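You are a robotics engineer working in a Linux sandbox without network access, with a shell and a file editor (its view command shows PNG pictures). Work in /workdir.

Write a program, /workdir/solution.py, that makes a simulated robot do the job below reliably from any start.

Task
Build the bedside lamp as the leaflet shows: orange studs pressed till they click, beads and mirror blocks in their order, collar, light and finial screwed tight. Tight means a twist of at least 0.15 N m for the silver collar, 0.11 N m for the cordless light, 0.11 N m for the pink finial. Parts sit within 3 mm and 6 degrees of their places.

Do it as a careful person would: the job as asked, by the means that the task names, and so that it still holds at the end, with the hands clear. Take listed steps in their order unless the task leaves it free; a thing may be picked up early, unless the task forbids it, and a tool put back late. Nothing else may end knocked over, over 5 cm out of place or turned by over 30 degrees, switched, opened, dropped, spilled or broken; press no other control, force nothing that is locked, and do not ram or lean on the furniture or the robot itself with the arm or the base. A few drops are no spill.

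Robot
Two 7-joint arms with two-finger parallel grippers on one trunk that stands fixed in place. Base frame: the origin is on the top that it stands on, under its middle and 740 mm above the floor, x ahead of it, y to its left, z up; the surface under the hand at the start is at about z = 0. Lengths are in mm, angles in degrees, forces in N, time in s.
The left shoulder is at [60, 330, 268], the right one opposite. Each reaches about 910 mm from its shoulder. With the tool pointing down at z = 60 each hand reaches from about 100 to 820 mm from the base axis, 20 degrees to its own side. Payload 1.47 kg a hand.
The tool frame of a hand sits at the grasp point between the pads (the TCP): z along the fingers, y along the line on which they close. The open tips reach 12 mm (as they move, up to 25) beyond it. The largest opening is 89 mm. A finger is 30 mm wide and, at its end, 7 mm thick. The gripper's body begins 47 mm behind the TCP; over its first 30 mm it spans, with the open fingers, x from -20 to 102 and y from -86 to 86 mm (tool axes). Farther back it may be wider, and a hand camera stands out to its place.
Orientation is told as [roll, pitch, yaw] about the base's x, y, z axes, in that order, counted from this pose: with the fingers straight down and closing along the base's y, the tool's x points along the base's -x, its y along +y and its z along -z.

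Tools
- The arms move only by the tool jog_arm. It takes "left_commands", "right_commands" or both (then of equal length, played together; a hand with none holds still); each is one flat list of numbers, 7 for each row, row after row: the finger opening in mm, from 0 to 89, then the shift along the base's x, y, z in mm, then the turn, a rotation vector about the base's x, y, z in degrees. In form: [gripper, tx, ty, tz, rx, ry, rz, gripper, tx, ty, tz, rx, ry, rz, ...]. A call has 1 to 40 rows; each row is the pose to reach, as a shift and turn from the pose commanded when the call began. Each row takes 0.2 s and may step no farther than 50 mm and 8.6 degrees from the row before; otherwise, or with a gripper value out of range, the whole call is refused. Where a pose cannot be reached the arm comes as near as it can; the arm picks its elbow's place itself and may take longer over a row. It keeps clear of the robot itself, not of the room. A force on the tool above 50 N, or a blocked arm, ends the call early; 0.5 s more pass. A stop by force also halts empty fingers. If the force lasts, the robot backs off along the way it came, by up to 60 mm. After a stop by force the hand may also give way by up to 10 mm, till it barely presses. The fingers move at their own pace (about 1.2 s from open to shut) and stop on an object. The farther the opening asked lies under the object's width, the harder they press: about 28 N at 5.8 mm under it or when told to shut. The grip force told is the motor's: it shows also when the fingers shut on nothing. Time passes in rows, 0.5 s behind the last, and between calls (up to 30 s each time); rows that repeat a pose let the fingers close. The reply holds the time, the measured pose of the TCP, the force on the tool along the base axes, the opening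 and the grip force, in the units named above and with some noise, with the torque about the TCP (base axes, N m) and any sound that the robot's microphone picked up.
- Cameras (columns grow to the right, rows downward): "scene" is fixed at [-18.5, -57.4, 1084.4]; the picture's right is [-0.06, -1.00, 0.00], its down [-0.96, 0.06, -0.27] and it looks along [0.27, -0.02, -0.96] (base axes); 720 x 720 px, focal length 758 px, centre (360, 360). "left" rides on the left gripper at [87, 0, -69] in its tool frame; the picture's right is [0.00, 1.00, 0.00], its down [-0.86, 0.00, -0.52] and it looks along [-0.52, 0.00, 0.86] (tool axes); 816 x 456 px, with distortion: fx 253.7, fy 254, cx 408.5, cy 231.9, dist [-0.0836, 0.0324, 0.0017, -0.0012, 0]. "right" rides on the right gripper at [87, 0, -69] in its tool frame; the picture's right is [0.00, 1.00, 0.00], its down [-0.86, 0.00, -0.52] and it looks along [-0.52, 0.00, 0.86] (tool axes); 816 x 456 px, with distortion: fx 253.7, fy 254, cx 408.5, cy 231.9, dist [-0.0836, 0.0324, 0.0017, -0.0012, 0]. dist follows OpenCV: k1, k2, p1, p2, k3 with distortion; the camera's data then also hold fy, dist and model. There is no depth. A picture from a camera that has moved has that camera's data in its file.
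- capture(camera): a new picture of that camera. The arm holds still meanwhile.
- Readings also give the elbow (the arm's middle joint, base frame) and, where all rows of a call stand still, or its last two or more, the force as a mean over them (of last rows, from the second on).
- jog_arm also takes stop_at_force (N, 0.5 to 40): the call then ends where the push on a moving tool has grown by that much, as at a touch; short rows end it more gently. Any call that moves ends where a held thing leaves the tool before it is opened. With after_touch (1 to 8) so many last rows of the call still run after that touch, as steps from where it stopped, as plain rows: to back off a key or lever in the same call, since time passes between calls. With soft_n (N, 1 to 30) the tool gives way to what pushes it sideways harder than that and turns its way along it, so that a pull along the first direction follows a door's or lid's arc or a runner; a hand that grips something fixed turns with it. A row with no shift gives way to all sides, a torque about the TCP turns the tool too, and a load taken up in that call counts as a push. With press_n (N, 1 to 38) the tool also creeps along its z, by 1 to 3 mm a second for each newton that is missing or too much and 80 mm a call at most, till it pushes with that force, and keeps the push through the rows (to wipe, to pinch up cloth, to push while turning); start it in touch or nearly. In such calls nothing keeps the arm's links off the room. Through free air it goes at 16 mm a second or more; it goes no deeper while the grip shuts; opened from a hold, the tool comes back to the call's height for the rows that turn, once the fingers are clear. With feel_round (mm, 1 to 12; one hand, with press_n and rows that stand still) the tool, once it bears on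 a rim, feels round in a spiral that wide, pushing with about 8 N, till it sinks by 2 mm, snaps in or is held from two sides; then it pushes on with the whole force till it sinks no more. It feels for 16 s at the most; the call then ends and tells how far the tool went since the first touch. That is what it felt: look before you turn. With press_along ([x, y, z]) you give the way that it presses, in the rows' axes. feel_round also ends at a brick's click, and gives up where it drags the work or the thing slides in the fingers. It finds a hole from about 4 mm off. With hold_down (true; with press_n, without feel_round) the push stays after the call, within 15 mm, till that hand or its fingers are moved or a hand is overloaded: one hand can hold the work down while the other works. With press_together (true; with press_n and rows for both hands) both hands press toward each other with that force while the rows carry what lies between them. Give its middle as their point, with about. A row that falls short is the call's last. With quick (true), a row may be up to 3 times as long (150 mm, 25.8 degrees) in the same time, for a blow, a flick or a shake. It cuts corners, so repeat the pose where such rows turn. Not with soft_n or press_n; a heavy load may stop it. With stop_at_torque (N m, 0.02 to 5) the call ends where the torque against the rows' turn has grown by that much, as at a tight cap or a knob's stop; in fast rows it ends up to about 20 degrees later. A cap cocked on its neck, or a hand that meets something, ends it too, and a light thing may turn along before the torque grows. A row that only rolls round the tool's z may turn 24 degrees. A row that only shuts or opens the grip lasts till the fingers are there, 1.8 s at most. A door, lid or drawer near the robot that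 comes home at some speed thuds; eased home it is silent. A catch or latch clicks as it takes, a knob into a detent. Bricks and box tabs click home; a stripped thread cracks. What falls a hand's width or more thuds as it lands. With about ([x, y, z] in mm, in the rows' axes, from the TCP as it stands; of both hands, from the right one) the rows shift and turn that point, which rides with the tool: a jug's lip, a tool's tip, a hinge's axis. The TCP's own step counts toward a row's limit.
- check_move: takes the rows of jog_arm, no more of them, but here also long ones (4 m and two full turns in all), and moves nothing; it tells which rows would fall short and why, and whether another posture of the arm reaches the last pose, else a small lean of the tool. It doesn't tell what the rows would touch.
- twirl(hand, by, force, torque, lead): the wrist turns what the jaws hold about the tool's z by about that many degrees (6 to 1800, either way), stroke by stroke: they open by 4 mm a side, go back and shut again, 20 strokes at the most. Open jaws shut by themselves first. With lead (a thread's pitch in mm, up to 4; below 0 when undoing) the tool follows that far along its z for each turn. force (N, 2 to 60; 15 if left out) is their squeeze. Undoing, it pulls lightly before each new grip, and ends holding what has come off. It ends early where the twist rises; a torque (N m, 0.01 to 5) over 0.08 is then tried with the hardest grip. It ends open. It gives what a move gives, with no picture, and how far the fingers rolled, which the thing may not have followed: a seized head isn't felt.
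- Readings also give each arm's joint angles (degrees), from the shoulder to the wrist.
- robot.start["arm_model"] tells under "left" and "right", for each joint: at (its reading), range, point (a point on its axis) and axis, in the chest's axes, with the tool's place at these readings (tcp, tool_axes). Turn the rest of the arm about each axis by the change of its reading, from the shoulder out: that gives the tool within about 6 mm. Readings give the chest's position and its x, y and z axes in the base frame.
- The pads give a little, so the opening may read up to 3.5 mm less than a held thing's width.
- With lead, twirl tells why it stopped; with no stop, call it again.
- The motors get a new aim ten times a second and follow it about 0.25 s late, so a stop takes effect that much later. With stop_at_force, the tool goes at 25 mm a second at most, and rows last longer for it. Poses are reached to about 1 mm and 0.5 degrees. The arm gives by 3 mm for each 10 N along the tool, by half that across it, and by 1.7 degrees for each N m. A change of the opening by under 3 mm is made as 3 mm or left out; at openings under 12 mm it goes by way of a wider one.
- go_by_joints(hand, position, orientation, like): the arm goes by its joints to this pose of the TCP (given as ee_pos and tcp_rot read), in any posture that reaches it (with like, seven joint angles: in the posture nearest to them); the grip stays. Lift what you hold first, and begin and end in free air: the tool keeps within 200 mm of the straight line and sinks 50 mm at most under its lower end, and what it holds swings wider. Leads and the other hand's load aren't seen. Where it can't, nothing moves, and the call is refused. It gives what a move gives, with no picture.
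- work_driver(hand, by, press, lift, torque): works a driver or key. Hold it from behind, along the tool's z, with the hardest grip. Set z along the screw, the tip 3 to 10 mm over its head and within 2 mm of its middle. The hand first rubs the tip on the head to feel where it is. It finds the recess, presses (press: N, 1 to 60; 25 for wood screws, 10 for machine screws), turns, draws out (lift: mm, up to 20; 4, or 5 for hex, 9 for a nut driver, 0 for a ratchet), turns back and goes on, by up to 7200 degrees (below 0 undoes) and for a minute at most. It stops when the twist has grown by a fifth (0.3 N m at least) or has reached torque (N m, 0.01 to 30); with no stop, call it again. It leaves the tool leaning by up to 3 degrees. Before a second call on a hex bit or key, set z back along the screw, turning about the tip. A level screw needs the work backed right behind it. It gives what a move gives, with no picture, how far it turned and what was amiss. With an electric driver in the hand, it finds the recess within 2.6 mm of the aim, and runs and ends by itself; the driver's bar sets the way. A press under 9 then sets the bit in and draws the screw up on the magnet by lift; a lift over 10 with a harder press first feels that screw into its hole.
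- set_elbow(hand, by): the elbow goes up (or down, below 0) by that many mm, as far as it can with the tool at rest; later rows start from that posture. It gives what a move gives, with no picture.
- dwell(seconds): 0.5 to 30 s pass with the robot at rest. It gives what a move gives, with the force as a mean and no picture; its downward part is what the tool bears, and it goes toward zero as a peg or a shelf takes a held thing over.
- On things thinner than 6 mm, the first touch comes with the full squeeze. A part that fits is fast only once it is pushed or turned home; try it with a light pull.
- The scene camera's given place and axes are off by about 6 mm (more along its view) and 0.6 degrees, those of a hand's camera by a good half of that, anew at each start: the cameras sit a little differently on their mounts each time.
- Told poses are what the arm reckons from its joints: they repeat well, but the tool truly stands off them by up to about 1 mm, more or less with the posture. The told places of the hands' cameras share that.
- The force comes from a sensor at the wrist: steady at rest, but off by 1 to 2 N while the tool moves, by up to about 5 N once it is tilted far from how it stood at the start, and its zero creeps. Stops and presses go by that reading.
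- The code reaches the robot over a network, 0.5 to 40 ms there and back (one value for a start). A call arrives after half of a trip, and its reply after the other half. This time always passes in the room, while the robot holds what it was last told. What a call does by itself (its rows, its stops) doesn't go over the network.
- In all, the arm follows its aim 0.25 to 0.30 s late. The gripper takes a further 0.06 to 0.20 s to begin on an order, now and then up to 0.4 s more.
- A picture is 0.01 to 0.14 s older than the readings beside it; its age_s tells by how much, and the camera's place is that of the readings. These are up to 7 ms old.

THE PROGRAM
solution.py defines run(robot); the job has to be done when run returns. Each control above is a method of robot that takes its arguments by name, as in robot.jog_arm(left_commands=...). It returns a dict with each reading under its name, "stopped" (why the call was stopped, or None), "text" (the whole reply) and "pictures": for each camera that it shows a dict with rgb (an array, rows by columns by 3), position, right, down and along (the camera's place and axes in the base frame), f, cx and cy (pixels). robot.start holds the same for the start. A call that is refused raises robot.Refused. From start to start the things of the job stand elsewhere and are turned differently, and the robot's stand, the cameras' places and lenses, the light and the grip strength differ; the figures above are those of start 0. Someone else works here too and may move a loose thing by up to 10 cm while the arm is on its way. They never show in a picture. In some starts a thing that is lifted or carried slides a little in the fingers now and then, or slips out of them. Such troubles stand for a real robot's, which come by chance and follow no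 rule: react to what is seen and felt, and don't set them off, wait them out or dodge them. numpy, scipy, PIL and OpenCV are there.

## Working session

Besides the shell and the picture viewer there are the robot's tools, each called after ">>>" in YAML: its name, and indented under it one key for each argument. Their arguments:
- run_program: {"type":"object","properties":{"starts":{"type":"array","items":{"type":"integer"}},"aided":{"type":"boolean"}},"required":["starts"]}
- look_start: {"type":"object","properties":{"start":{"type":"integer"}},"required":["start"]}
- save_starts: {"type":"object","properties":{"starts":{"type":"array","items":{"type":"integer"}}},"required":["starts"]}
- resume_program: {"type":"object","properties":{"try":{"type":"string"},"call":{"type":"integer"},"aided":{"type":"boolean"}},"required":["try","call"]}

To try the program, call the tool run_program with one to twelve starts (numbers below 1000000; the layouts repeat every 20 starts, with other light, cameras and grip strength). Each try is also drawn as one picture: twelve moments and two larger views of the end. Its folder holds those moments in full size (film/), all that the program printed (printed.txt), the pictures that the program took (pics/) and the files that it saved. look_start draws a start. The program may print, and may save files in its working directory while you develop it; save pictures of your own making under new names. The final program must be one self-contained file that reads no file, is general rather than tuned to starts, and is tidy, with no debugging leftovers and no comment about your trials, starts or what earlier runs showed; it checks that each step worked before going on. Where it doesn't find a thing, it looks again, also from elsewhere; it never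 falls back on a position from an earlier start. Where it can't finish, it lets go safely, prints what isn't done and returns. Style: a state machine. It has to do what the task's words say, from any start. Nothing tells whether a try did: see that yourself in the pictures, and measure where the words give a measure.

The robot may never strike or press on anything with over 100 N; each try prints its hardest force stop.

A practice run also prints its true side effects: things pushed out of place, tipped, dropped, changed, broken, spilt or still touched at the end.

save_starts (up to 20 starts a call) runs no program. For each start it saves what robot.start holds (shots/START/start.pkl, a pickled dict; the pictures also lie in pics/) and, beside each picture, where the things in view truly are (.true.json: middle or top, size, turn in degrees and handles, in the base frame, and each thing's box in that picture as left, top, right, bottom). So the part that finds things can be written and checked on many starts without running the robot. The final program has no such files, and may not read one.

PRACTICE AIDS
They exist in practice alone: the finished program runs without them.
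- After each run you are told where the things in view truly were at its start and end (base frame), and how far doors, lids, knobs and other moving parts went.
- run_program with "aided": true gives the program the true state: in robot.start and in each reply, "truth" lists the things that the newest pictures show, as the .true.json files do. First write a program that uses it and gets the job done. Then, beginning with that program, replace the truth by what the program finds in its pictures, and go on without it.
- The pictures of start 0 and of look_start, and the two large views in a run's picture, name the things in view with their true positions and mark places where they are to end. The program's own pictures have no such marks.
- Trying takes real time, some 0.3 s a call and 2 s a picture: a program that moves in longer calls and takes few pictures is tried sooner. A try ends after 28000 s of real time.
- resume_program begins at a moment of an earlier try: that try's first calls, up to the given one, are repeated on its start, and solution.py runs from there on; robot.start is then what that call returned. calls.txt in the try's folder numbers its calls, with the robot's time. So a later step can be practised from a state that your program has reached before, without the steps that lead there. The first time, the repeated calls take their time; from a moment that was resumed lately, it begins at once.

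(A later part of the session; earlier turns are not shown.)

>>> run_program:
  starts: [141,144,145,146,147,148,149,151,162,163,170,178]

```text
start 141: the program ran to its end; ended at 1511 s after 708 calls; force stops 0; side effects: none; picture: runs/033_start141/film.png
truly, at the start (base frame, mm): lamp base middle [366.0, 56.0, 93.0], turned -92.0 degrees; black bead middle [70.0, 59.0, 7.0], turned 153.0 degrees; mirror block middle [290.0, 403.0, 24.0], turned -88.0 degrees; pink bead middle [160.0, 227.0, 17.0], turned 61.0 degrees; mirror block middle [304.0, 334.0, 24.0], turned -14.0 degrees; blue bead middle [190.0, -26.0, 17.0], turned -1.0 degrees; mirror block middle [345.0, 138.0, 24.0], turned -178.0 degrees; black bead middle [347.0, 233.0, 17.0], turned 3.0 degrees; lamp shade middle [317.0, -318.0, 51.0], turned 129.0 degrees; orange gem stud middle [207.0, -149.0, 19.0], turned 32.0 degrees; orange gem stud middle [155.0, -181.0, 19.0], turned 21.0 degrees; orange gem stud middle [194.0, 38.0, 19.0], turned -131.0 degrees; orange gem stud middle [352.0, -103.0, 19.0], turned 15.0 degrees; silver collar middle [442.0, -152.0, 22.0], turned 115.0 degrees; cordless light middle [428.0, -40.0, 31.0], turned -106.0 degrees; pink finial middle [294.0, 248.0, 21.0], turned 21.0 degrees
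truly, at the end (base frame, mm): lamp base middle [374.0, 64.0, 93.0], turned -90.0 degrees; black bead middle [375.0, 64.0, 161.0], turned 150.0 degrees; mirror block middle [375.0, 64.0, 141.0], turned -91.0 degrees; pink bead middle [374.0, 64.0, 79.0], turned 58.0 degrees; mirror block middle [375.0, 64.0, 100.0], turned 90.0 degrees; blue bead middle [375.0, 64.0, 120.0], turned 31.0 degrees; mirror block middle [374.0, 64.0, 59.0], turned 0.0 degrees; black bead middle [374.0, 64.0, 38.0], turned -5.0 degrees; lamp shade middle [374.0, 63.0, 210.0], turned 176.0 degrees; orange gem stud middle [338.0, 28.0, 41.0], turned 126.0 degrees; orange gem stud middle [410.0, 28.0, 41.0], turned -39.0 degrees; orange gem stud middle [338.0, 100.0, 41.0], turned -139.0 degrees; orange gem stud middle [410.0, 100.0, 41.0], turned 171.0 degrees; cordless light middle [374.0, 64.0, 221.0], turned 137.0 degrees; pink finial middle [374.0, 64.0, 262.0], turned 27.0 degrees
Step 7: the pink bead did not slide on.
Step 12: the silver collar does not show in its place.
Step 12: the silver collar is not where it was.
The lamp is built.

start 144: the program ran to its end; ended at 1444 s after 686 calls; force stops 0; side effects: none; picture: runs/033_start144/film.png
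truly, at the start (base frame, mm): lamp base middle [317.0, -78.0, 93.0], turned 167.0 degrees; black bead middle [238.0, 43.0, 17.0], turned -131.0 degrees; mirror block middle [362.0, 113.0, 24.0], turned -27.0 degrees; pink bead middle [98.0, -77.0, 7.0], turned -10.0 degrees; mirror block middle [312.0, 22.0, 24.0], turned 38.0 degrees; blue bead middle [92.0, 127.0, 7.0], turned 54.0 degrees; mirror block middle [438.0, -125.0, 24.0], turned -108.0 degrees; black bead middle [423.0, -37.0, 17.0], turned 29.0 degrees; lamp shade middle [369.0, -432.0, 51.0], turned -140.0 degrees; orange gem stud middle [122.0, -137.0, 9.0], turned 13.0 degrees; orange gem stud middle [142.0, -11.0, 19.0], turned 24.0 degrees; orange gem stud middle [163.0, -109.0, 19.0], turned 37.0 degrees; orange gem stud middle [372.0, -277.0, 19.0], turned 34.0 degrees; silver collar middle [370.0, -186.0, 22.0], turned -133.0 degrees; cordless light middle [429.0, -193.0, 31.0], turned 7.0 degrees; pink finial middle [344.0, 219.0, 21.0], turned -153.0 degrees
truly, at the end (base frame, mm): lamp base middle [317.0, -77.0, 93.0], turned 168.0 degrees; black bead middle [317.0, -77.0, 161.0], turned -119.0 degrees; mirror block middle [317.0, -77.0, 100.0], turned -13.0 degrees; pink bead middle [317.0, -77.0, 79.0], turned -33.0 degrees; mirror block middle [317.0, -77.0, 59.0], turned -103.0 degrees; blue bead middle [317.0, -77.0, 120.0], turned 57.0 degrees; mirror block middle [317.0, -77.0, 141.0], turned -13.0 degrees; black bead middle [317.0, -77.0, 38.0], turned 18.0 degrees; lamp shade middle [317.0, -78.0, 210.0], turned -80.0 degrees; orange gem stud middle [345.0, -120.0, 41.0], turned 81.0 degrees; orange gem stud middle [289.0, -35.0, 41.0], turned -49.0 degrees; orange gem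 stud middle [275.0, -105.0, 41.0], turned 156.0 degrees; orange gem stud middle [360.0, -49.0, 41.0], turned -165.0 degrees; cordless light middle [317.0, -77.0, 221.0], turned 20.0 degrees; pink finial middle [317.0, -77.0, 262.0], turned 162.0 degrees
Step 4: the orange stud has slid in the fingers.
Step 10: the mirror block has slid in the fingers.
The lamp is built.

start 145: the program ran to its end; ended at 1556 s after 776 calls; force stops 0; side effects: none; picture: runs/033_start145/film.png
truly, at the start (base frame, mm): lamp base middle [323.0, 43.0, 93.0], turned -175.0 degrees; black bead middle [112.0, 90.0, 7.0], turned 75.0 degrees; mirror block middle [469.0, 47.0, 24.0], turned 77.0 degrees; pink bead middle [254.0, 369.0, 17.0], turned 57.0 degrees; mirror block middle [339.0, 174.0, 24.0], turned -43.0 degrees; blue bead middle [273.0, 220.0, 17.0], turned 74.0 degrees; mirror block middle [480.0, 228.0, 24.0], turned 117.0 degrees; black bead middle [473.0, 294.0, 17.0], turned -26.0 degrees; lamp shade middle [361.0, -241.0, 51.0], turned -97.0 degrees; orange gem stud middle [249.0, 121.0, 19.0], turned -154.0 degrees; orange gem stud middle [174.0, -182.0, 9.0], turned 46.0 degrees; orange gem stud middle [195.0, -137.0, 19.0], turned 45.0 degrees; orange gem stud middle [439.0, -142.0, 19.0], turned -158.0 degrees; silver collar middle [454.0, -96.0, 22.0], turned -68.0 degrees; cordless light middle [334.0, -359.0, 31.0], turned 128.0 degrees; pink finial middle [408.0, 301.0, 21.0], turned 54.0 degrees
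truly, at the end (base frame, mm): lamp base middle [323.0, 41.0, 93.0], turned -174.0 degrees; black bead middle [323.0, 41.0, 39.0], turned 122.0 degrees; mirror block middle [323.0, 41.0, 100.0], turned -174.0 degrees; pink bead middle [324.0, 41.0, 79.0], turned 129.0 degrees; mirror block middle [323.0, 42.0, 59.0], turned -84.0 degrees; blue bead middle [323.0, 41.0, 120.0], turned 80.0 degrees; mirror block middle [323.0, 41.0, 141.0], turned -174.0 degrees; black bead middle [324.0, 41.0, 161.0], turned -90.0 degrees; lamp shade middle [323.0, 42.0, 210.0], turned -58.0 degrees; orange gem stud middle [355.0, 81.0, 41.0], turned -3.0 degrees; orange gem stud middle [363.0, 9.0, 41.0], turned 22.0 degrees; orange gem stud middle [291.0, 2.0, 41.0], turned 138.0 degrees; orange gem stud middle [284.0, 74.0, 41.0], turned 155.0 degrees; cordless light middle [323.0, 41.0, 221.0], turned -134.0 degrees; pink finial middle [323.0, 41.0, 262.0], turned 5.0 degrees
Step 14: the lamp shade slipped out of the fingers.
Step 14: the lamp shade does not show in its place.
The lamp is built.

start 146: the program ran to its end; ended at 1513 s after 776 calls; force stops 0; side effects: none; picture: runs/033_start146/film.png
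truly, at the start (base frame, mm): lamp base middle [265.0, -105.0, 93.0], turned -90.0 degrees; black bead middle [217.0, 2.0, 17.0], turned -147.0 degrees; mirror block middle [367.0, 30.0, 24.0], turned 14.0 degrees; pink bead middle [95.0, -174.0, 7.0], turned -8.0 degrees; mirror block middle [381.0, -104.0, 24.0], turned 152.0 degrees; blue bead middle [87.0, -14.0, 7.0], turned 148.0 degrees; mirror block middle [395.0, -173.0, 24.0], turned -177.0 degrees; black bead middle [351.0, 179.0, 17.0], turned 157.0 degrees; lamp shade middle [345.0, -385.0, 51.0], turned -90.0 degrees; orange gem stud middle [229.0, -383.0, 19.0], turned -24.0 degrees; orange gem stud middle [250.0, -343.0, 19.0], turned 101.0 degrees; orange gem stud middle [149.0, -267.0, 19.0], turned -6.0 degrees; orange gem stud middle [172.0, -453.0, 19.0], turned 6.0 degrees; silver collar middle [267.0, -480.0, 22.0], turned 143.0 degrees; cordless light middle [309.0, -261.0, 31.0], turned 14.0 degrees; pink finial middle [318.0, -184.0, 21.0], turned -149.0 degrees
truly, at the end (base frame, mm): lamp base middle [263.0, -104.0, 93.0], turned -90.0 degrees; black bead middle [262.0, -104.0, 39.0], turned 157.0 degrees; mirror block middle [263.0, -103.0, 141.0], turned -1.0 degrees; pink bead middle [262.0, -104.0, 79.0], turned -39.0 degrees; mirror block middle [263.0, -103.0, 59.0], turned 180.0 degrees; blue bead middle [263.0, -103.0, 120.0], turned -150.0 degrees; mirror block middle [263.0, -104.0, 100.0], turned 179.0 degrees; black bead middle [263.0, -104.0, 161.0], turned 90.0 degrees; lamp shade middle [263.0, -104.0, 210.0], turned -32.0 degrees; orange gem stud middle [227.0, -140.0, 41.0], turned -98.0 degrees; orange gem stud middle [227.0, -68.0, 41.0], turned -17.0 degrees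; orange gem stud middle [299.0, -68.0, 41.0], turned 3.0 degrees; orange gem stud middle [299.0, -140.0, 41.0], turned -42.0 degrees; cordless light middle [263.0, -104.0, 221.0], turned -47.0 degrees; pink finial middle [263.0, -104.0, 262.0], turned 134.0 degrees
Step 15: the pink finial does not show in its place.
The lamp is built.

start 147: the program ran to its end; ended at 1399 s after 680 calls; force stops 0; side effects: none; picture: runs/033_start147/film.png
truly, at the start (base frame, mm): lamp base middle [378.0, 78.0, 93.0], turned -56.0 degrees; black bead middle [219.0, 272.0, 17.0], turned -124.0 degrees; mirror block middle [357.0, 371.0, 24.0], turned 28.0 degrees; pink bead middle [206.0, 341.0, 17.0], turned -166.0 degrees; mirror block middle [402.0, 424.0, 24.0], turned -56.0 degrees; blue bead middle [119.0, 120.0, 7.0], turned -163.0 degrees; mirror block middle [373.0, 239.0, 24.0], turned -103.0 degrees; black bead middle [345.0, 306.0, 17.0], turned -25.0 degrees; lamp shade middle [450.0, -261.0, 51.0], turned -110.0 degrees; orange gem stud middle [284.0, 39.0, 19.0], turned -140.0 degrees; orange gem stud middle [309.0, -31.0, 19.0], turned 9.0 degrees; orange gem stud middle [303.0, -129.0, 19.0], turned 81.0 degrees; orange gem stud middle [273.0, -311.0, 19.0], turned -40.0 degrees; silver collar middle [322.0, -285.0, 22.0], turned 152.0 degrees; cordless light middle [481.0, -63.0, 31.0], turned -101.0 degrees; pink finial middle [500.0, 338.0, 21.0], turned 104.0 degrees
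truly, at the end (base frame, mm): lamp base middle [377.0, 79.0, 93.0], turned -54.0 degrees; black bead middle [378.0, 79.0, 161.0], turned -141.0 degrees; mirror block middle [378.0, 79.0, 100.0], turned 126.0 degrees; pink bead middle [377.0, 79.0, 79.0], turned -69.0 degrees; mirror block middle [378.0, 79.0, 141.0], turned 126.0 degrees; blue bead middle [377.0, 79.0, 120.0], turned -122.0 degrees; mirror block middle [377.0, 79.0, 59.0], turned -144.0 degrees; black bead middle [378.0, 79.0, 38.0], turned -48.0 degrees; lamp shade middle [378.0, 79.0, 210.0], turned -85.0 degrees; orange gem stud middle [327.0, 87.0, 41.0], turned -148.0 degrees; orange gem stud middle [385.0, 129.0, 41.0], turned -95.0 degrees; orange gem stud middle [370.0, 29.0, 41.0], turned 81.0 degrees; orange gem stud middle [428.0, 71.0, 41.0], turned 98.0 degrees; cordless light middle [377.0, 79.0, 221.0], turned 145.0 degrees; pink finial middle [377.0, 79.0, 262.0], turned 71.0 degrees
Step 10: the mirror block is not where it was.
The lamp is built.

start 148: the program ran to its end; ended at 1313 s after 622 calls; force stops 0; side effects: none; picture: runs/033_start148/film.png
truly, at the start (base frame, mm): lamp base middle [409.0, -20.0, 93.0], turned 44.0 degrees; black bead middle [93.0, 90.0, 7.0], turned 153.0 degrees; mirror block middle [374.0, 133.0, 24.0], turned 64.0 degrees; pink bead middle [266.0, 284.0, 17.0], turned -139.0 degrees; mirror block middle [335.0, 195.0, 24.0], turned -88.0 degrees; blue bead middle [237.0, -6.0, 17.0], turned 117.0 degrees; mirror block middle [384.0, 209.0, 24.0], turned -11.0 degrees; black bead middle [337.0, 253.0, 17.0], turned 86.0 degrees; lamp shade middle [362.0, -406.0, 51.0], turned -148.0 degrees; orange gem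 stud middle [152.0, 57.0, 9.0], turned -100.0 degrees; orange gem stud middle [173.0, -311.0, 9.0], turned -62.0 degrees; orange gem stud middle [157.0, -96.0, 9.0], turned 149.0 degrees; orange gem stud middle [243.0, -483.0, 19.0], turned -42.0 degrees; silver collar middle [491.0, -308.0, 22.0], turned 119.0 degrees; cordless light middle [382.0, -249.0, 31.0], turned 161.0 degrees; pink finial middle [475.0, -153.0, 21.0], turned 116.0 degrees
truly, at the end (base frame, mm): lamp base middle [410.0, -20.0, 93.0], turned 43.0 degrees; black bead middle [409.0, -20.0, 161.0], turned -166.0 degrees; mirror block middle [410.0, -19.0, 59.0], turned 43.0 degrees; pink bead middle [409.0, -19.0, 79.0], turned -163.0 degrees; mirror block middle [410.0, -20.0, 141.0], turned -137.0 degrees; blue bead middle [410.0, -20.0, 120.0], turned 96.0 degrees; mirror block middle [409.0, -20.0, 100.0], turned 43.0 degrees; black bead middle [410.0, -19.0, 38.0], turned 52.0 degrees; lamp shade middle [410.0, -19.0, 210.0], turned -80.0 degrees; orange gem stud middle [411.0, 31.0, 41.0], turned 124.0 degrees; orange gem stud middle [408.0, -71.0, 41.0], turned -49.0 degrees; orange gem stud middle [359.0, -18.0, 41.0], turned 171.0 degrees; orange gem stud middle [461.0, -21.0, 41.0], turned 129.0 degrees; cordless light middle [410.0, -20.0, 221.0], turned 29.0 degrees; pink finial middle [410.0, -20.0, 262.0], turned 97.0 degrees
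The lamp is built.

start 149: the program ran to its end; ended at 1381 s after 690 calls; force stops 0; side effects: none; picture: runs/033_start149/film.png
truly, at the start (base frame, mm): lamp base middle [310.0, -77.0, 93.0], turned -90.0 degrees; black bead middle [200.0, -141.0, 17.0], turned 142.0 degrees; mirror block middle [385.0, 165.0, 24.0], turned -58.0 degrees; pink bead middle [193.0, 1.0, 17.0], turned 158.0 degrees; mirror block middle [393.0, 43.0, 24.0], turned -118.0 degrees; blue bead middle [246.0, 289.0, 17.0], turned 132.0 degrees; mirror block middle [338.0, 7.0, 24.0], turned 36.0 degrees; black bead middle [447.0, 112.0, 17.0], turned 150.0 degrees; lamp shade middle [390.0, -452.0, 51.0], turned 55.0 degrees; orange gem stud middle [242.0, 27.0, 19.0], turned 143.0 degrees; orange gem stud middle [298.0, -156.0, 19.0], turned -48.0 degrees; orange gem stud middle [171.0, -297.0, 9.0], turned -157.0 degrees; orange gem stud middle [447.0, -322.0, 19.0], turned -62.0 degrees; silver collar middle [371.0, -224.0, 22.0], turned 171.0 degrees; cordless light middle [448.0, -190.0, 31.0], turned 49.0 degrees; pink finial middle [440.0, -137.0, 21.0], turned -176.0 degrees
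truly, at the end (base frame, mm): lamp base middle [309.0, -77.0, 93.0], turned -92.0 degrees; black bead middle [309.0, -77.0, 38.0], turned 151.0 degrees; mirror block middle [309.0, -78.0, 141.0], turned -92.0 degrees; pink bead middle [309.0, -78.0, 79.0], turned 125.0 degrees; mirror block middle [309.0, -78.0, 100.0], turned 178.0 degrees; blue bead middle [309.0, -77.0, 120.0], turned -157.0 degrees; mirror block middle [310.0, -77.0, 59.0], turned -92.0 degrees; black bead middle [309.0, -78.0, 161.0], turned 146.0 degrees; lamp shade middle [310.0, -77.0, 210.0], turned 115.0 degrees; orange gem stud middle [346.0, -42.0, 41.0], turned 84.0 degrees; orange gem stud middle [274.0, -40.0, 41.0], turned -36.0 degrees; orange gem stud middle [272.0, -112.0, 41.0], turned -38.0 degrees; orange gem stud middle [344.0, -114.0, 41.0], turned 16.0 degrees; cordless light middle [309.0, -77.0, 221.0], turned -37.0 degrees; pink finial middle [309.0, -77.0, 262.0], turned -145.0 degrees
The lamp is built.

start 151: the program ran to its end; ended at 1491 s after 728 calls; force stops 0; side effects: none; picture: runs/033_start151/film.png
truly, at the start (base frame, mm): lamp base middle [314.0, 32.0, 93.0], turned 88.0 degrees; black bead middle [249.0, 349.0, 17.0], turned 116.0 degrees; mirror block middle [394.0, 334.0, 24.0], turned -148.0 degrees; pink bead middle [180.0, 189.0, 13.0], turned -101.0 degrees; mirror block middle [397.0, 236.0, 24.0], turned 46.0 degrees; blue bead middle [86.0, 192.0, 7.0], turned -118.0 degrees; mirror block middle [401.0, -34.0, 24.0], turned 180.0 degrees; black bead middle [471.0, 88.0, 17.0], turned -59.0 degrees; lamp shade middle [416.0, -370.0, 51.0], turned 4.0 degrees; orange gem stud middle [173.0, -225.0, 9.0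], turned 2.0 degrees; orange gem stud middle [219.0, 13.0, 19.0], turned -105.0 degrees; orange gem stud middle [157.0, -29.0, 9.0], turned -64.0 degrees; orange gem stud middle [497.0, -224.0, 19.0], turned 115.0 degrees; silver collar middle [377.0, -170.0, 22.0], turned -135.0 degrees; cordless light middle [444.0, -93.0, 31.0], turned 118.0 degrees; pink finial middle [394.0, 102.0, 21.0], turned -4.0 degrees
truly, at the end (base frame, mm): lamp base middle [314.0, 31.0, 93.0], turned 89.0 degrees; black bead middle [313.0, 30.0, 161.0], turned 65.0 degrees; mirror block middle [313.0, 31.0, 141.0], turned 88.0 degrees; pink bead middle [313.0, 31.0, 79.0], turned 168.0 degrees; mirror block middle [314.0, 31.0, 100.0], turned -2.0 degrees; blue bead middle [314.0, 31.0, 120.0], turned -106.0 degrees; mirror block middle [314.0, 30.0, 59.0], turned 88.0 degrees; black bead middle [314.0, 31.0, 38.0], turned -67.0 degrees; lamp shade middle [314.0, 31.0, 210.0], turned 50.0 degrees; orange gem stud middle [351.0, 66.0, 41.0], turned -167.0 degrees; orange gem stud middle [279.0, 68.0, 41.0], turned -175.0 degrees; orange gem stud middle [277.0, -4.0, 41.0], turned -37.0 degrees; orange gem stud middle [349.0, -6.0, 41.0], turned -143.0 degrees; cordless light middle [314.0, 31.0, 221.0], turned 102.0 degrees; pink finial middle [314.0, 31.0, 262.0], turned -15.0 degrees
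Step 3: the orange stud is not where it was.
The lamp is built.

start 162: the program ran to its end; ended at 1497 s after 720 calls; force stops 0; side effects: none; picture: runs/033_start162/film.png
truly, at the start (base frame, mm): lamp base middle [395.0, -30.0, 93.0], turned 149.0 degrees; black bead middle [283.0, -61.0, 17.0], turned 131.0 degrees; mirror block middle [370.0, 259.0, 24.0], turned 45.0 degrees; pink bead middle [184.0, 259.0, 14.0], turned 76.0 degrees; mirror block middle [474.0, 298.0, 24.0], turned 40.0 degrees; blue bead middle [250.0, 15.0, 17.0], turned 93.0 degrees; mirror block middle [367.0, 114.0, 24.0], turned -60.0 degrees; black bead middle [308.0, 355.0, 17.0], turned 130.0 degrees; lamp shade middle [395.0, -285.0, 51.0], turned -90.0 degrees; orange gem stud middle [168.0, 82.0, 9.0], turned 119.0 degrees; orange gem stud middle [142.0, -22.0, 9.0], turned 107.0 degrees; orange gem stud middle [267.0, -309.0, 19.0], turned -56.0 degrees; orange gem stud middle [497.0, -280.0, 19.0], turned 25.0 degrees; silver collar middle [365.0, -384.0, 22.0], turned -51.0 degrees; cordless light middle [376.0, -139.0, 31.0], turned 119.0 degrees; pink finial middle [495.0, 62.0, 21.0], turned -159.0 degrees
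truly, at the end (base frame, mm): lamp base middle [396.0, -30.0, 93.0], turned 150.0 degrees; black bead middle [395.0, -30.0, 38.0], turned 126.0 degrees; mirror block middle [395.0, -29.0, 100.0], turned -120.0 degrees; pink bead middle [395.0, -30.0, 79.0], turned 23.0 degrees; mirror block middle [396.0, -30.0, 141.0], turned -30.0 degrees; blue bead middle [395.0, -30.0, 120.0], turned 91.0 degrees; mirror block middle [396.0, -30.0, 59.0], turned 150.0 degrees; black bead middle [396.0, -29.0, 161.0], turned 84.0 degrees; lamp shade middle [395.0, -30.0, 210.0], turned -68.0 degrees; orange gem stud middle [382.0, 20.0, 41.0], turned 176.0 degrees; orange gem stud middle [346.0, -43.0, 41.0], turned 14.0 degrees; orange gem stud middle [409.0, -79.0, 41.0], turned 149.0 degrees; orange gem stud middle [445.0, -16.0, 41.0], turned -71.0 degrees; cordless light middle [396.0, -30.0, 221.0], turned -51.0 degrees; pink finial middle [396.0, -30.0, 262.0], turned -34.0 degrees
Step 2: the orange stud is not where it was.
Step 4: the orange stud has slid in the fingers.
The lamp is built.

start 163: the program ran to its end; ended at 1383 s after 705 calls; force stops 0; side effects: none; picture: runs/033_start163/film.png
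truly, at the start (base frame, mm): lamp base middle [393.0, 17.0, 93.0], turned 12.0 degrees; mirror block middle [407.0, 354.0, 24.0], turned -69.0 degrees; pink bead middle [201.0, 31.0, 17.0], turned -9.0 degrees; mirror block middle [493.0, 190.0, 24.0], turned 60.0 degrees; blue bead middle [218.0, 112.0, 17.0], turned 67.0 degrees; mirror block middle [310.0, 156.0, 24.0], turned 99.0 degrees; black bead middle [458.0, 275.0, 17.0], turned 116.0 degrees; lamp shade middle [242.0, -359.0, 51.0], turned -8.0 degrees; orange gem stud middle [161.0, -256.0, 9.0], turned 12.0 degrees; orange gem stud middle [241.0, -71.0, 19.0], turned 75.0 degrees; orange gem stud middle [168.0, -116.0, 8.0], turned -59.0 degrees; orange gem stud middle [412.0, -152.0, 19.0], turned -91.0 degrees; silver collar middle [375.0, -110.0, 22.0], turned 81.0 degrees; cordless light middle [472.0, -124.0, 31.0], turned 70.0 degrees; pink finial middle [485.0, -14.0, 21.0], turned 136.0 degrees; grey project board middle [355.0, -5.0, 13.0], turned -90.0 degrees
truly, at the end (base frame, mm): lamp base middle [392.0, 16.0, 93.0], turned 10.0 degrees; black bead middle [392.0, 16.0, 161.0], turned 50.0 degrees; mirror block middle [392.0, 16.0, 141.0], turned -170.0 degrees; pink bead middle [391.0, 16.0, 79.0], turned -24.0 degrees; mirror block middle [392.0, 16.0, 100.0], turned -81.0 degrees; blue bead middle [392.0, 17.0, 120.0], turned 11.0 degrees; mirror block middle [392.0, 17.0, 59.0], turned 11.0 degrees; black bead middle [392.0, 17.0, 38.0], turned 51.0 degrees; lamp shade middle [392.0, 17.0, 210.0], turned 63.0 degrees; orange gem stud middle [434.0, -12.0, 41.0], turned 88.0 degrees; orange gem stud middle [421.0, 58.0, 41.0], turned -74.0 degrees; orange gem stud middle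 [363.0, -25.0, 41.0], turned -126.0 degrees; orange gem stud middle [350.0, 45.0, 41.0], turned -123.0 degrees; silver collar middle [392.0, 16.0, 180.0], turned 57.0 degrees; cordless light middle [392.0, 16.0, 221.0], turned -65.0 degrees; pink finial middle [392.0, 16.0, 262.0], turned 5.0 degrees
Step 3: the orange stud is not where it was.
The lamp is built.

start 170: the program ran to its end; ended at 2590 s after 1485 calls; force stops 0; side effects: none; picture: runs/033_start170/film.png
truly, at the start (base frame, mm): lamp base middle [269.0, 36.0, 93.0], turned -109.0 degrees; black bead middle [56.0, 152.0, 7.0], turned 20.0 degrees; mirror block middle [384.0, -117.0, 24.0], turned -16.0 degrees; pink bead middle [2.0, 209.0, 7.0], turned 97.0 degrees; mirror block middle [272.0, 298.0, 24.0], turned 64.0 degrees; blue bead middle [86.0, 29.0, 7.0], turned 71.0 degrees; mirror block middle [293.0, 202.0, 24.0], turned 42.0 degrees; black bead middle [348.0, 141.0, 17.0], turned -112.0 degrees; lamp shade middle [321.0, -299.0, 51.0], turned 87.0 degrees; orange gem stud middle [230.0, -260.0, 19.0], turned -147.0 degrees; orange gem stud middle [128.0, -166.0, 9.0], turned 104.0 degrees; orange gem stud middle [115.0, -128.0, 9.0], turned 97.0 degrees; orange gem stud middle [271.0, -446.0, 19.0], turned -25.0 degrees; silver collar middle [282.0, -399.0, 22.0], turned 39.0 degrees; cordless light middle [348.0, -180.0, 31.0], turned 160.0 degrees; pink finial middle [339.0, 275.0, 21.0], turned 26.0 degrees
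truly, at the end (base frame, mm): lamp base middle [271.0, 37.0, 93.0], turned -109.0 degrees; black bead middle [270.0, 37.0, 161.0], turned -7.0 degrees; mirror block middle [271.0, 37.0, 100.0], turned -20.0 degrees; pink bead middle [271.0, 36.0, 79.0], turned 118.0 degrees; mirror block middle [271.0, 37.0, 141.0], turned 161.0 degrees; blue bead middle [271.0, 37.0, 120.0], turned 59.0 degrees; mirror block middle [271.0, 36.0, 59.0], turned 71.0 degrees; black bead middle [270.0, 37.0, 38.0], turned -134.0 degrees; lamp shade middle [270.0, 37.0, 210.0], turned 156.0 degrees; orange gem stud middle [293.0, -9.0, 41.0], turned -141.0 degrees; orange gem stud middle [225.0, 15.0, 41.0], turned 166.0 degrees; orange gem stud middle [316.0, 59.0, 41.0], turned 153.0 degrees; cordless light middle [271.0, 37.0, 221.0], turned -90.0 degrees; pink finial middle [271.0, 37.0, 262.0], turned 75.0 degrees
Step 1: the orange stud has slid in the fingers.
Step 12: the silver collar slipped out of the fingers.
Step 12: the silver collar is not where it was.
Step 12: the silver collar is not where it was.
Step 12: the silver collar is not where it was.
Step 12: the silver collar is not where it was.
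Step 12: the silver collar is not where it was.
Step 12: the silver collar is not where it was.
Step 12: the silver collar is not where it was.
Step 12: the silver collar is not where it was.
Step 13: the cordless light slipped out of the fingers.
Step 15: the pink finial slipped out of the fingers.
The lamp is built.

start 178: the program ran to its end; ended at 1514 s after 736 calls; force stops 0; side effects: none; picture: runs/033_start178/film.png
truly, at the start (base frame, mm): lamp base middle [354.0, -92.0, 93.0], turned 9.0 degrees; black bead middle [114.0, 105.0, 7.0], turned -79.0 degrees; mirror block middle [358.0, 65.0, 24.0], turned -134.0 degrees; pink bead middle [298.0, 41.0, 17.0], turned 153.0 degrees; mirror block middle [404.0, 225.0, 24.0], turned -113.0 degrees; blue bead middle [281.0, 296.0, 17.0], turned -111.0 degrees; mirror block middle [484.0, -64.0, 24.0], turned 100.0 degrees; black bead middle [427.0, 156.0, 17.0], turned -32.0 degrees; lamp shade middle [433.0, -418.0, 51.0], turned -119.0 degrees; orange gem stud middle [206.0, 35.0, 19.0], turned 75.0 degrees; orange gem stud middle [271.0, -199.0, 19.0], turned 65.0 degrees; orange gem stud middle [267.0, -146.0, 19.0], turned -7.0 degrees; orange gem stud middle [255.0, -429.0, 19.0], turned -123.0 degrees; silver collar middle [138.0, -445.0, 12.0], turned -15.0 degrees; cordless light middle [395.0, -238.0, 31.0], turned 3.0 degrees; pink finial middle [338.0, 161.0, 21.0], turned -47.0 degrees
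truly, at the end (base frame, mm): lamp base middle [353.0, -91.0, 93.0], turned 8.0 degrees; black bead middle [353.0, -92.0, 161.0], turned -56.0 degrees; mirror block middle [353.0, -91.0, 100.0], turned -171.0 degrees; pink bead middle [353.0, -91.0, 79.0], turned 66.0 degrees; mirror block middle [353.0, -92.0, 141.0], turned -172.0 degrees; blue bead middle [353.0, -92.0, 120.0], turned -168.0 degrees; mirror block middle [353.0, -91.0, 59.0], turned 98.0 degrees; black bead middle [353.0, -91.0, 38.0], turned -87.0 degrees; lamp shade middle [353.0, -91.0, 210.0], turned -60.0 degrees; orange gem stud middle [383.0, -50.0, 41.0], turned 34.0 degrees; orange gem stud middle [323.0, -132.0, 41.0], turned 169.0 degrees; orange gem stud middle [312.0, -61.0, 41.0], turned -13.0 degrees; orange gem stud middle [394.0, -122.0, 41.0], turned 27.0 degrees; cordless light middle [353.0, -91.0, 221.0], turned -20.0 degrees; pink finial middle [353.0, -91.0, 262.0], turned -108.0 degrees
The lamp is built.
```

View /workdir/runs/033_start170/film.png

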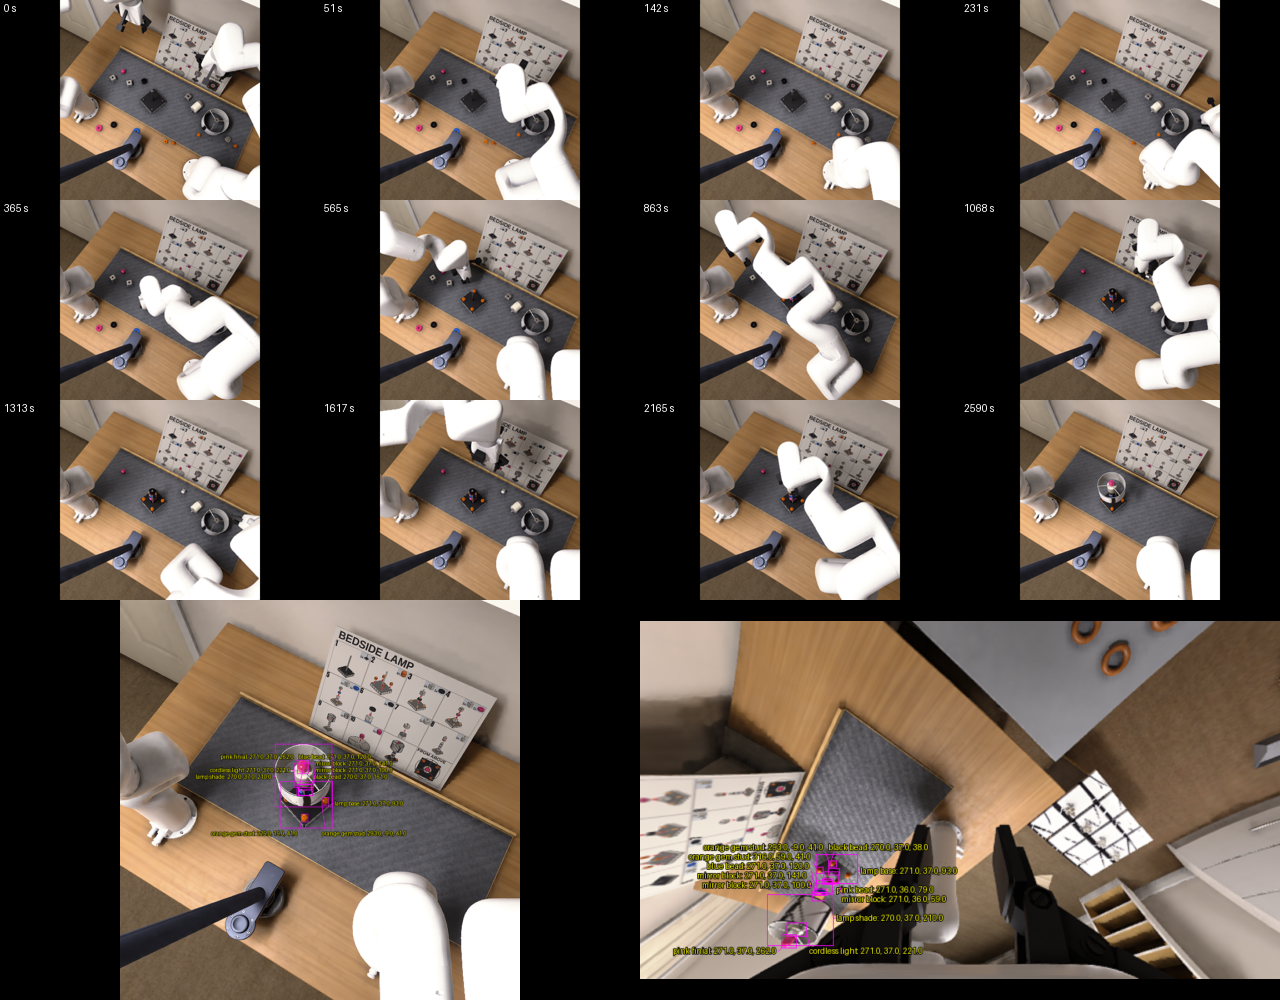

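```bash
cd /workdir && ls runs/033_start170 && ls runs/033_start170/pics | wc -l && head -5 runs/033_start170/calls.txt && grep -n "twirl" runs/033_start170/calls.txt | cut -c1-220
```

```text
calls.txt
film
film.png
pics
printed.txt
solution.py
570
1 3.8 s go_by_joints
2 7.2 s go_by_joints
3 7.2 s check_move
4 8.2 s jog_arm
5 8.2 s capture
1200:1200 1822.5 s twirl
1202:1202 1863.6 s twirl
1324:1324 2121.5 s twirl
1325:1325 2164.6 s twirl
1474:1474 2468.9 s twirl
1475:1475 2521.7 s twirl
1476:1476 2581.8 s twirl
```

```bash
cd /workdir && ls runs/033_start170/pics | grep png | awk '{printf "%s ", $0} END {print ""}' | fold -w 220 | tail -14; ls runs/033_start170/film; grep -n "capture" runs/033_start170/calls.txt | awk -F: '{print $2}' | awk '$2>1000 {printf "%s@%s ", $1, $2} END {print ""}' | fold -w 220
```

```text
left.png 1256_left.png 1260_left.png 1273_left.png 1279_right.png 1284_right.png 128_right.png 1290_right.png 1304_right.png 1309_right.png 1314_right.png 1317_right.png 1325_right.png 1330_right.png 1335_right.png 133_r
ight.png 1340_right.png 1345_right.png 1350_right.png 1355_right.png 1372_right.png 1377_right.png 1382_right.png 1385_right.png 1389_right.png 1399_right.png 1403_right.png 1408_right.png 1413_right.png 1416_right.png 1
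420_right.png 1422_right.png 1429_right.png 1435_left.png 1440_left.png 1445_left.png 1448_left.png 1456_left.png 1461_left.png 1467_left.png 1473_left.png 1479_left.png 1484_left.png 1497_left.png 1502_left.png 1507_lef
t.png 151_right.png 1522_left.png 1527_left.png 1532_left.png 1535_left.png 1539_left.png 1553_left.png 156_right.png 162_right.png 165_right.png 170_right.png 181_right.png 187_right.png 192_right.png 196_right.png 200_
right.png 202_right.png 208_right.png 214_right.png 219_right.png 225_right.png 239_right.png 244_right.png 250_right.png 255_right.png 258_right.png 262_right.png 265_right.png 270_right.png 289_right.png 295_right.png 
300_right.png 305_right.png 319_right.png 325_right.png 330_right.png 333_right.png 337_right.png 339_right.png 345_right.png 350_right.png 355_right.png 361_right.png 364_right.png 368_right.png 370_right.png 376_right.
png 383_left.png 388_left.png 394_left.png 397_left.png 401_left.png 406_left.png 410_left.png 415_left.png 421_left.png 424_left.png 430_left.png 438_left.png 445_left.png 450_left.png 455_left.png 458_left.png 466_left
.png 479_left.png 488_right.png 493_right.png 498_right.png 501_right.png 505_right.png 519_left.png 524_left.png 529_left.png 538_right.png 551_right.png 556_right.png 562_right.png 565_right.png 569_right.png 574_right
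.png 580_left.png 585_left.png 593_right.png 596_right.png 600_right.png 607_right.png 614_left.png 619_left.png 625_left.png 638_left.png 643_left.png 648_left.png 651_left.png 656_left.png 664_left.png 670_right.png 67
5_right.png 680_right.png 684_right.png 691_right.png 695_right.png 700_right.png 705_right.png 710_right.png 715_right.png 729_right.png 734_right.png 740_right.png 744_right.png 749_right.png 754_right.png 760_right.pn
g 765_right.png 773_left.png 777_left.png 781_left.png 785_left.png 789_left.png 793_left.png 797_left.png 801_left.png 805_left.png 811_right.png 816_right.png 820_right.png 824_right.png 828_right.png 832_right.png 836
_right.png 840_right.png 844_right.png 848_right.png 853_right.png 859_right.png 863_right.png 869_right.png 874_right.png 879_right.png 887_left.png 891_left.png 895_left.png 899_left.png 903_left.png 907_left.png 911_l
eft.png 915_left.png 919_left.png 926_right.png 930_right.png 934_right.png 938_right.png 942_right.png 946_right.png 950_right.png 954_right.png 958_right.png 964_left.png 969_left.png 974_left.png 983_left.png 990_left
.png 996_left.png 
00_0s.png
01_51s.png
02_142s.png
03_231s.png
04_365s.png
05_565s.png
06_863s.png
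07_1068s.png
08_1313s.png
09_1617s.png
10_2165s.png
11_2590s.png
619@1002.4 624@1008.4 627@1012.4 634@1018.7 638@1023.0 643@1028.7 648@1037.8 653@1043.5 658@1050.5 671@1080.6 676@1087.3 682@1094.0 686@1099.2 691@1106.3 696@1118.5 701@1124.5 706@1130.2 714@1141.0 718@1144.2 722@1146.5 
726@1149.4 730@1152.3 734@1156.0 738@1161.4 742@1168.1 746@1173.3 752@1180.3 756@1183.7 760@1186.0 764@1189.0 768@1192.8 772@1197.3 776@1202.7 780@1209.4 784@1214.6 788@1225.5 793@1231.4 799@1239.6 803@1245.1 808@1249.0 
813@1258.1 818@1263.0 826@1273.4 830@1276.8 834@1279.1 838@1282.4 842@1285.4 846@1289.1 850@1294.5 854@1301.3 858@1306.4 864@1313.9 868@1317.3 872@1319.5 876@1322.6 880@1326.5 884@1330.1 888@1335.5 892@1342.3 896@1347.6 
902@1365.4 907@1372.8 912@1378.1 920@1386.6 927@1393.3 933@1399.0 941@1414.4 946@1419.9 951@1429.2 956@1436.5 962@1443.4 966@1447.4 970@1449.7 974@1453.5 978@1457.2 982@1461.7 986@1467.1 990@1473.9 994@1479.0 1000@1486.2
 1004@1489.4 1008@1491.7 1012@1494.6 1016@1497.6 1020@1501.2 1024@1506.6 1028@1513.4 1032@1518.5 1036@1531.2 1041@1537.2 1047@1544.0 1051@1549.8 1056@1555.0 1061@1561.7 1066@1567.5 1074@1585.3 1078@1588.7 1082@1590.9 108
6@1594.2 1090@1597.4 1094@1601.0 1098@1606.5 1102@1613.2 1106@1618.4 1112@1625.9 1116@1629.3 1120@1631.6 1124@1634.8 1128@1637.9 1132@1641.5 1136@1646.9 1140@1653.7 1144@1658.8 1148@1669.0 1153@1674.5 1161@1692.2 1176@17
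26.0 1181@1732.9 1186@1743.2 1189@1747.3 1193@1751.3 1205@1865.7 1211@1874.4 1216@1881.3 1222@1893.2 1235@1927.6 1240@1933.1 1245@1942.9 1248@1947.5 1256@1954.0 1261@1959.2 1266@1966.1 1271@1973.5 1276@1980.5 1281@1988.8
 1286@1997.3 1302@2035.2 1307@2041.2 1312@2051.8 1315@2056.4 1319@2060.6 1328@2166.8 1332@2170.8 1337@2177.9 1342@2187.3 1345@2191.3 1349@2196.3 1351@2200.8 1358@2213.2 1364@2224.8 1369@2230.6 1374@2238.1 1377@2242.1 138
5@2251.3 1390@2258.0 1396@2266.0 1402@2274.4 1407@2280.6 1412@2292.0 1425@2317.0 1430@2324.8 1435@2335.9 1450@2369.2 1455@2376.7 1460@2384.6 1463@2388.7 1467@2393.0 1479@2584.4 
```

```bash
cd /workdir && grep -n "is not where it was" -B45 -A25 solution.py | sed -n 1,170p
```

```text
1496-        self.arm.opening = FULL_OPEN
1497-        self.arm.move(approach.position, approach.frame)
1498-        if self.arm.width < FULL_OPEN - 1.5:
1499-            self.arm.set_opening(FULL_OPEN)
1500-        return self.arm.look()
1501-
1502-    def look_at(self, point, distance, earlier, subject=None):
1503-        """A picture of a point, from another side than the earlier ones."""
1504-        arms, solids = self.free_arms(), self.room.solids(subject)
1505-        nearest = max(arms, key=lambda arm: arm.sign * point[1] + 60 * (arm is self.arm))
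1506-        return self.look_from(chain(viewpoints([nearest], point, distance, earlier, solids, subject),
1507-                                    viewpoints(arms, point, distance + 70, earlier, solids, subject)))
1508-
1509-    def overview(self):
1510-        """Pictures of the whole mat and what lies round it."""
1511-        views, aside = [], 25 * heading(100 * self.setbacks) * (self.setbacks > 0)
1512-        turns = np.array([0, -20, 20, -40, 40, -60, 60])
1513-        for arm, (x, y, z, yaw, lean) in product(self.free_arms(), OVERVIEW):
1514-            position = np.array([x, arm.sign * y, max(z, self.room.top() + 60)]) + aside
1515-            frames = np.array([hand_frame(arm.sign * yaw + turned, lean) for turned in turns])
1516-            approaches = list(cheapest([arm], np.tile(position, (len(turns), 1)), frames, np.abs(turns) / 4,
1517-                                       [(FULL_OPEN, 0, 0)], self.room.solids()))
1518-            if approaches:
1519-                views.append(self.look_from(approaches))
1520-        return views
1521-
1522-    def at_hand(self):
1523-        """The parts that lie loose or are held."""
1524-        return self.room.loose + [arm.load for arm in self.arms if arm.load]
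1525-
1526-    def missing(self):
1527-        room = self.room
1528-        needed = Counter([step.kind for step in LEAFLET[len(room.built):]] + [room.lamp] * (room.base is None))
1529-        needed.subtract(part.kind for part in self.at_hand())
1530-        return list(needed.elements())
1531-
1532-    def find_missing(self, views, around=None):
1533-        for large in (True, False):
1534-            self.room.search([kind for kind in self.missing() if kind.large == large], views, around)
1535-
1536-    def lose(self, part):
1537-        """Forgets a part that is not where it seemed to be; it is looked for near by and everywhere in turn."""
1538-        self.room.loose.remove(part)
1539-        self.room.phantoms.append(part)
1540-        self.room.last_seen = part.centre if len(self.room.phantoms) % 2 else None
1541:        raise Setback(f"the {part.kind.name} is not where it was")
1542-
1543-    def survey(self):
1544-        """Finds the mat, the base and every part, and calibrates the cameras on them and on the fingers."""
1545-        room, mounts = self.room, [arm.mount for arm in self.arms]
1546-        views = self.overview()
1547-        fingers = [(view.fingers, [view], FIXED) for view in views]
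1548-        adjust(fingers, (24, 16, 10, 6, 3), mounts)
1549-        room.measure_mat(views)
1550-        marks = [resting(kind, spot, room.floor(spot)) for kind in (STUD, PINK_BEAD, BLUE_BEAD)
1551-                 for spot in room.spots(kind, views)[:4]]
1552-        adjust(fingers + [(mark, room.best_views(mark.centre, views, most=30), SLIDING) for mark in marks],
1553-               (12, 10, 8, 6, 4, 3), mounts)
1554-        room.measure_mat(views)
1555-        self.find_missing(views)
1556-        adjust(fingers + [(part, room.best_views(part.centre, views, most=30), SLIDING)
1557-                          for part in room.parts() if part.tilt < 1], (3, 2, 2, 2), mounts)
1558-        if room.base is None or len(self.missing()) > 4:
1559-            room.base, room.loose = None, []
1560-            raise Setback("the kit does not show")
1561-        return self.choose
1562-
1563-    def search(self):
1564-        """Looks for what is missing: first round where it was, then everywhere."""
1565-        room, kind, known = self.room, self.step.kind, list(self.room.loose)
1566-        around, room.last_seen = room.last_seen, None
--
1681-            raise Setback(f"the fingers did not close on the {part.kind.name}")
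1682-        room.loose.remove(part)
1683-        room.last_seen, self.home, self.searched, self.thread_left = None, False, False, part.kind.travel
1684-        straight = part.tilt < 8 or not part.kind.large      # a tipped shade sits crooked in the fingers
1685-        if straight and self.is_ready(arm.load):
1686-            arm.load = self.sight_load(arm.look())
1687-        arm.rise()
1688-        return self.carry if straight and self.is_ready(arm.load) else self.set_down
1689-
1690-    def set_down(self):
1691-        """Puts the load on a free spot of the mat, to be looked at and taken anew."""
1692-        arm = self.arm
1693-        approach = self.enter(set_downs(arm))
1694-        arm.move(approach.position + UP * 25, approach.frame)
1695-        arm.jog(approach.position - UP * 1.5, approach.frame, pace=3.0, stop_at_force=4)
1696-        if not arm.is_at(approach.position, approach.frame, 18.0):
1697-            raise Setback("the way down to the mat is blocked")
1698-        self.part = landed(arm.release())
1699-        self.room.loose.append(self.part)
1700-        arm.rise()
1701-        return self.choose
1702-
1703-    # Fitting a part to the lamp
1704-
1705-    def sight_lamp(self, view):
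1706-        """Brings the lamp's place up to date, by its base or, under the shade, by its top part."""
1707-        room, whole = self.room, self.step.kind not in (SHADE, FINIAL)
1708-        mark = room.on_base(Part(room.lamp, np.zeros(3), np.eye(3)) if whole else room.built[-1])
1709-        before, fits = mark.foot, []
1710-        for angle in (0, 8, -8, 16, -16) if whole else (0,):
1711-            if all(fit.score < SURE_SCORE for fit in fits):
1712-                fits.append(slide(Part(mark.kind, before, turn(UP * angle) @ mark.frame), [view], 6.0))
1713-                adjust([(fits[-1], [view], SLIDING)], (3, 2, 2))
1714-                rate(fits[-1], [view])
1715-        mark = max(fits, key=lambda fit: fit.score)
1716-        if mark.score < LEAST_SCORE + 0.03 * (mark is not fits[0]):
1717-            return False
1718-        room.base.foot = room.base.foot + mark.foot - before
1719-        if whole:
1720-            room.base.frame = mark.frame
1721-        return True
1722-
1723-    def lose_lamp(self):
1724-        self.arm.rise()
1725-        self.room.base, self.room.last_seen = None, self.room.base.foot
1726:        raise Setback("the lamp is not where it was")
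1727-
1728-    def over_place(self, height):
1729-        """Where the TCP is when the load's foot stands this high over its place."""
1730-        return self.room.place.at(height) - self.arm.frame @ self.arm.load.foot
1731-
1732-    def height_left(self):
1733-        return (self.arm.position - self.over_place(0))[2]
1734-
1735-    def carry(self):
1736-        """Brings the load right over its pin or post, watching both."""
1737-        arm, step = self.arm, self.step
1738-        approach = self.enter(fittings(arm))
1739-        last, sighted = step.lead_in + 8, False
1740-        for height in (last + 22, last) if self.height_left() > last + 40 else (last,):
1741-            view = arm.look()
1742-            seen = self.sight_load(view)
1743-            if (np.linalg.norm(seen.foot - arm.load.foot) > 2.5 + self.setbacks / 4
1744-                    or seen.score < 0.45 * arm.load.score and self.setbacks < 2):
1745-                self.report(f"the {step.kind.name} has slid in the fingers")
1746-                return self.set_down
1747-            if step.kind is not SHADE:
1748-                view.cover(arm.held.points())
1749-            sighted |= self.sight_lamp(view)
1750-            if not sighted:
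1751-                self.lose_lamp()
```

```bash
cd /workdir && sed -n 1563,1690p solution.py
```

```text
    def search(self):
        """Looks for what is missing: first round where it was, then everywhere."""
        room, kind, known = self.room, self.step.kind, list(self.room.loose)
        around, room.last_seen = room.last_seen, None
        if around is None:
            views = self.overview()
        else:
            views = []
            for _ in range(3):
                views.append(self.look_at(around * [1, 1, 0] + UP * MAT_TOP, 340 if kind.large else 230, views))
            room.forget_moved(views, around)
        self.find_missing(views, around)
        strays = [part for part in room.loose if part.kind is kind and part not in known]
        if room.unchecked and strays and kind not in self.missing():
            self.part = strays[0]
            return self.examine
        if around is None and (room.base is None or self.lacks_part()):
            room.phantoms, room.unchecked = [], room.unchecked or room.base is not None
            raise Setback(f"the {kind.name if room.base else 'lamp'} is nowhere to be seen")
        return self.choose

    def lacks_part(self):
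        return all(part.kind is not self.step.kind for part in self.at_hand())

    def choose(self):
        """Decides what to do next for the leaflet's step."""
        room = self.room
        if len(room.built) == len(LEAFLET):
            return self.finish
        if room.base and room.unchecked:
            return self.check
        if room.last_seen is not None or room.base is None or self.lacks_part():
            return self.search
        for arm in self.arms:
            if arm.load:
                self.arm = arm
                return self.carry if self.is_ready(arm.load) and self.setbacks % 3 < 2 else self.set_down
        if self.undoing:
            return self.step_back
        parts = [part for part in room.loose if part.kind is self.step.kind]
        if self.step.kind is SHADE:
            overhung = [part for part in room.loose if part.kind is FINIAL and apart(part.foot, room.base.foot) < 140]
            parts = overhung or parts
        if self.part not in parts or self.setbacks % 4 == 3:
            self.part = min(parts, key=lambda part: (part is self.part, apart(part.centre, self.arm.position)))
        return self.examine

    def examine(self):
        """Looks at the part from close by, from side after side, till it is sure how it lies."""
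        part, views = self.part, []
        point = part.at(part.kind.grip) if part.kind is SHADE else part.centre
        for distance in (130, 100, 100, 100):
            views.append(self.look_at(point, distance, views, part))
            if len(views) > 1:
                best, *others = self.room.locate(part.kind, part.centre, views)
                sure = best.score > SURE_SCORE - 0.015 * self.setbacks
                expected = best.is_same(part) and angle_between(best.axis, part.axis) < 10
                if best.score < LEAST_SCORE or not (sure or expected) or best.centre[0] > self.room.rail:
                    self.lose(part)
                rivals = [other for other in others if angle_between(other.axis, best.axis) > 20]
                if sure and all(rival.evidence < 0.7 * best.evidence for rival in rivals):
                    break
        part.foot, part.frame, part.score = best.foot, best.frame, best.score
        self.room.unchecked = False
        return self.pick

    # Handling loose parts

    def is_ready(self, load):
        return load.kind is self.step.kind and not self.undoing and can_fit(load, self.room)

    def hover(self, approaches):
        """Brings the opened fingers to right before a part."""
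        approach = self.enter(approaches)
        self.arm.opening = approach.opening
        self.arm.move(approach.position + approach.way_out * 45, approach.frame)
        return approach

    def close_on(self, part, position, frame):
        """Goes the last stretch and shuts the fingers: gives 0 if they hold the part, else their excess width."""
        arm, opening = self.arm, self.arm.opening
        arm.move(position, frame, stop_at_force=10)
        arm.set_opening(0)
        excess = arm.width - part.kind.width
        if abs(excess) > 4.5:
            arm.set_opening(opening)
            return excess
        arm.load = part.seen_from(arm.position, arm.frame)
        arm.load.foot[1] -= arm.load.at(part.kind.grip)[1]
        return 0.0

    def sight_load(self, view):
        """The load as the picture shows it, shifted across its axis."""
        arm = self.arm
        part = arm.held
        adjust([(part, [view], np.c_[part.frame.T[:2] * 2, np.zeros((2, 3))])], (6, 4, 3, 2, 2))
        rate(part, [view])
        return part.seen_from(arm.position, arm.frame)

    def pick(self):
        """Takes the part up after a last look; if it is hemmed in, its nearest neighbour comes first."""
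        room, part = self.room, self.part
        approaches = grips(self.arms, part)
        best = next(approaches, None)
        if best is None:
            near = [other for other in room.loose if other is not part and apart(other.centre, part.centre) < 150]
            if not near:
                self.lose(part)
            self.part = min(near, key=lambda other: apart(other.centre, part.centre) - other.kind.radius)
            return self.examine
        approach = self.hover(chain([best], approaches))
        arm, view, before = self.arm, self.arm.look(), part.foot
        adjust([(slide(part, [view], 4.0), [view], SLIDING[:2])], (3, 2, 2))
        if rate(part, [view]).score < LEAST_SCORE * 0.8:
            self.lose(part)
        room.last_seen = part.centre
        self.close_on(part, approach.position + part.foot - before, approach.frame)
        if not arm.load:
            raise Setback(f"the fingers did not close on the {part.kind.name}")
        room.loose.remove(part)
        room.last_seen, self.home, self.searched, self.thread_left = None, False, False, part.kind.travel
        straight = part.tilt < 8 or not part.kind.large      # a tipped shade sits crooked in the fingers
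        if straight and self.is_ready(arm.load):
            arm.load = self.sight_load(arm.look())
        arm.rise()
        return self.carry if straight and self.is_ready(arm.load) else self.set_down

    def set_down(self):
```

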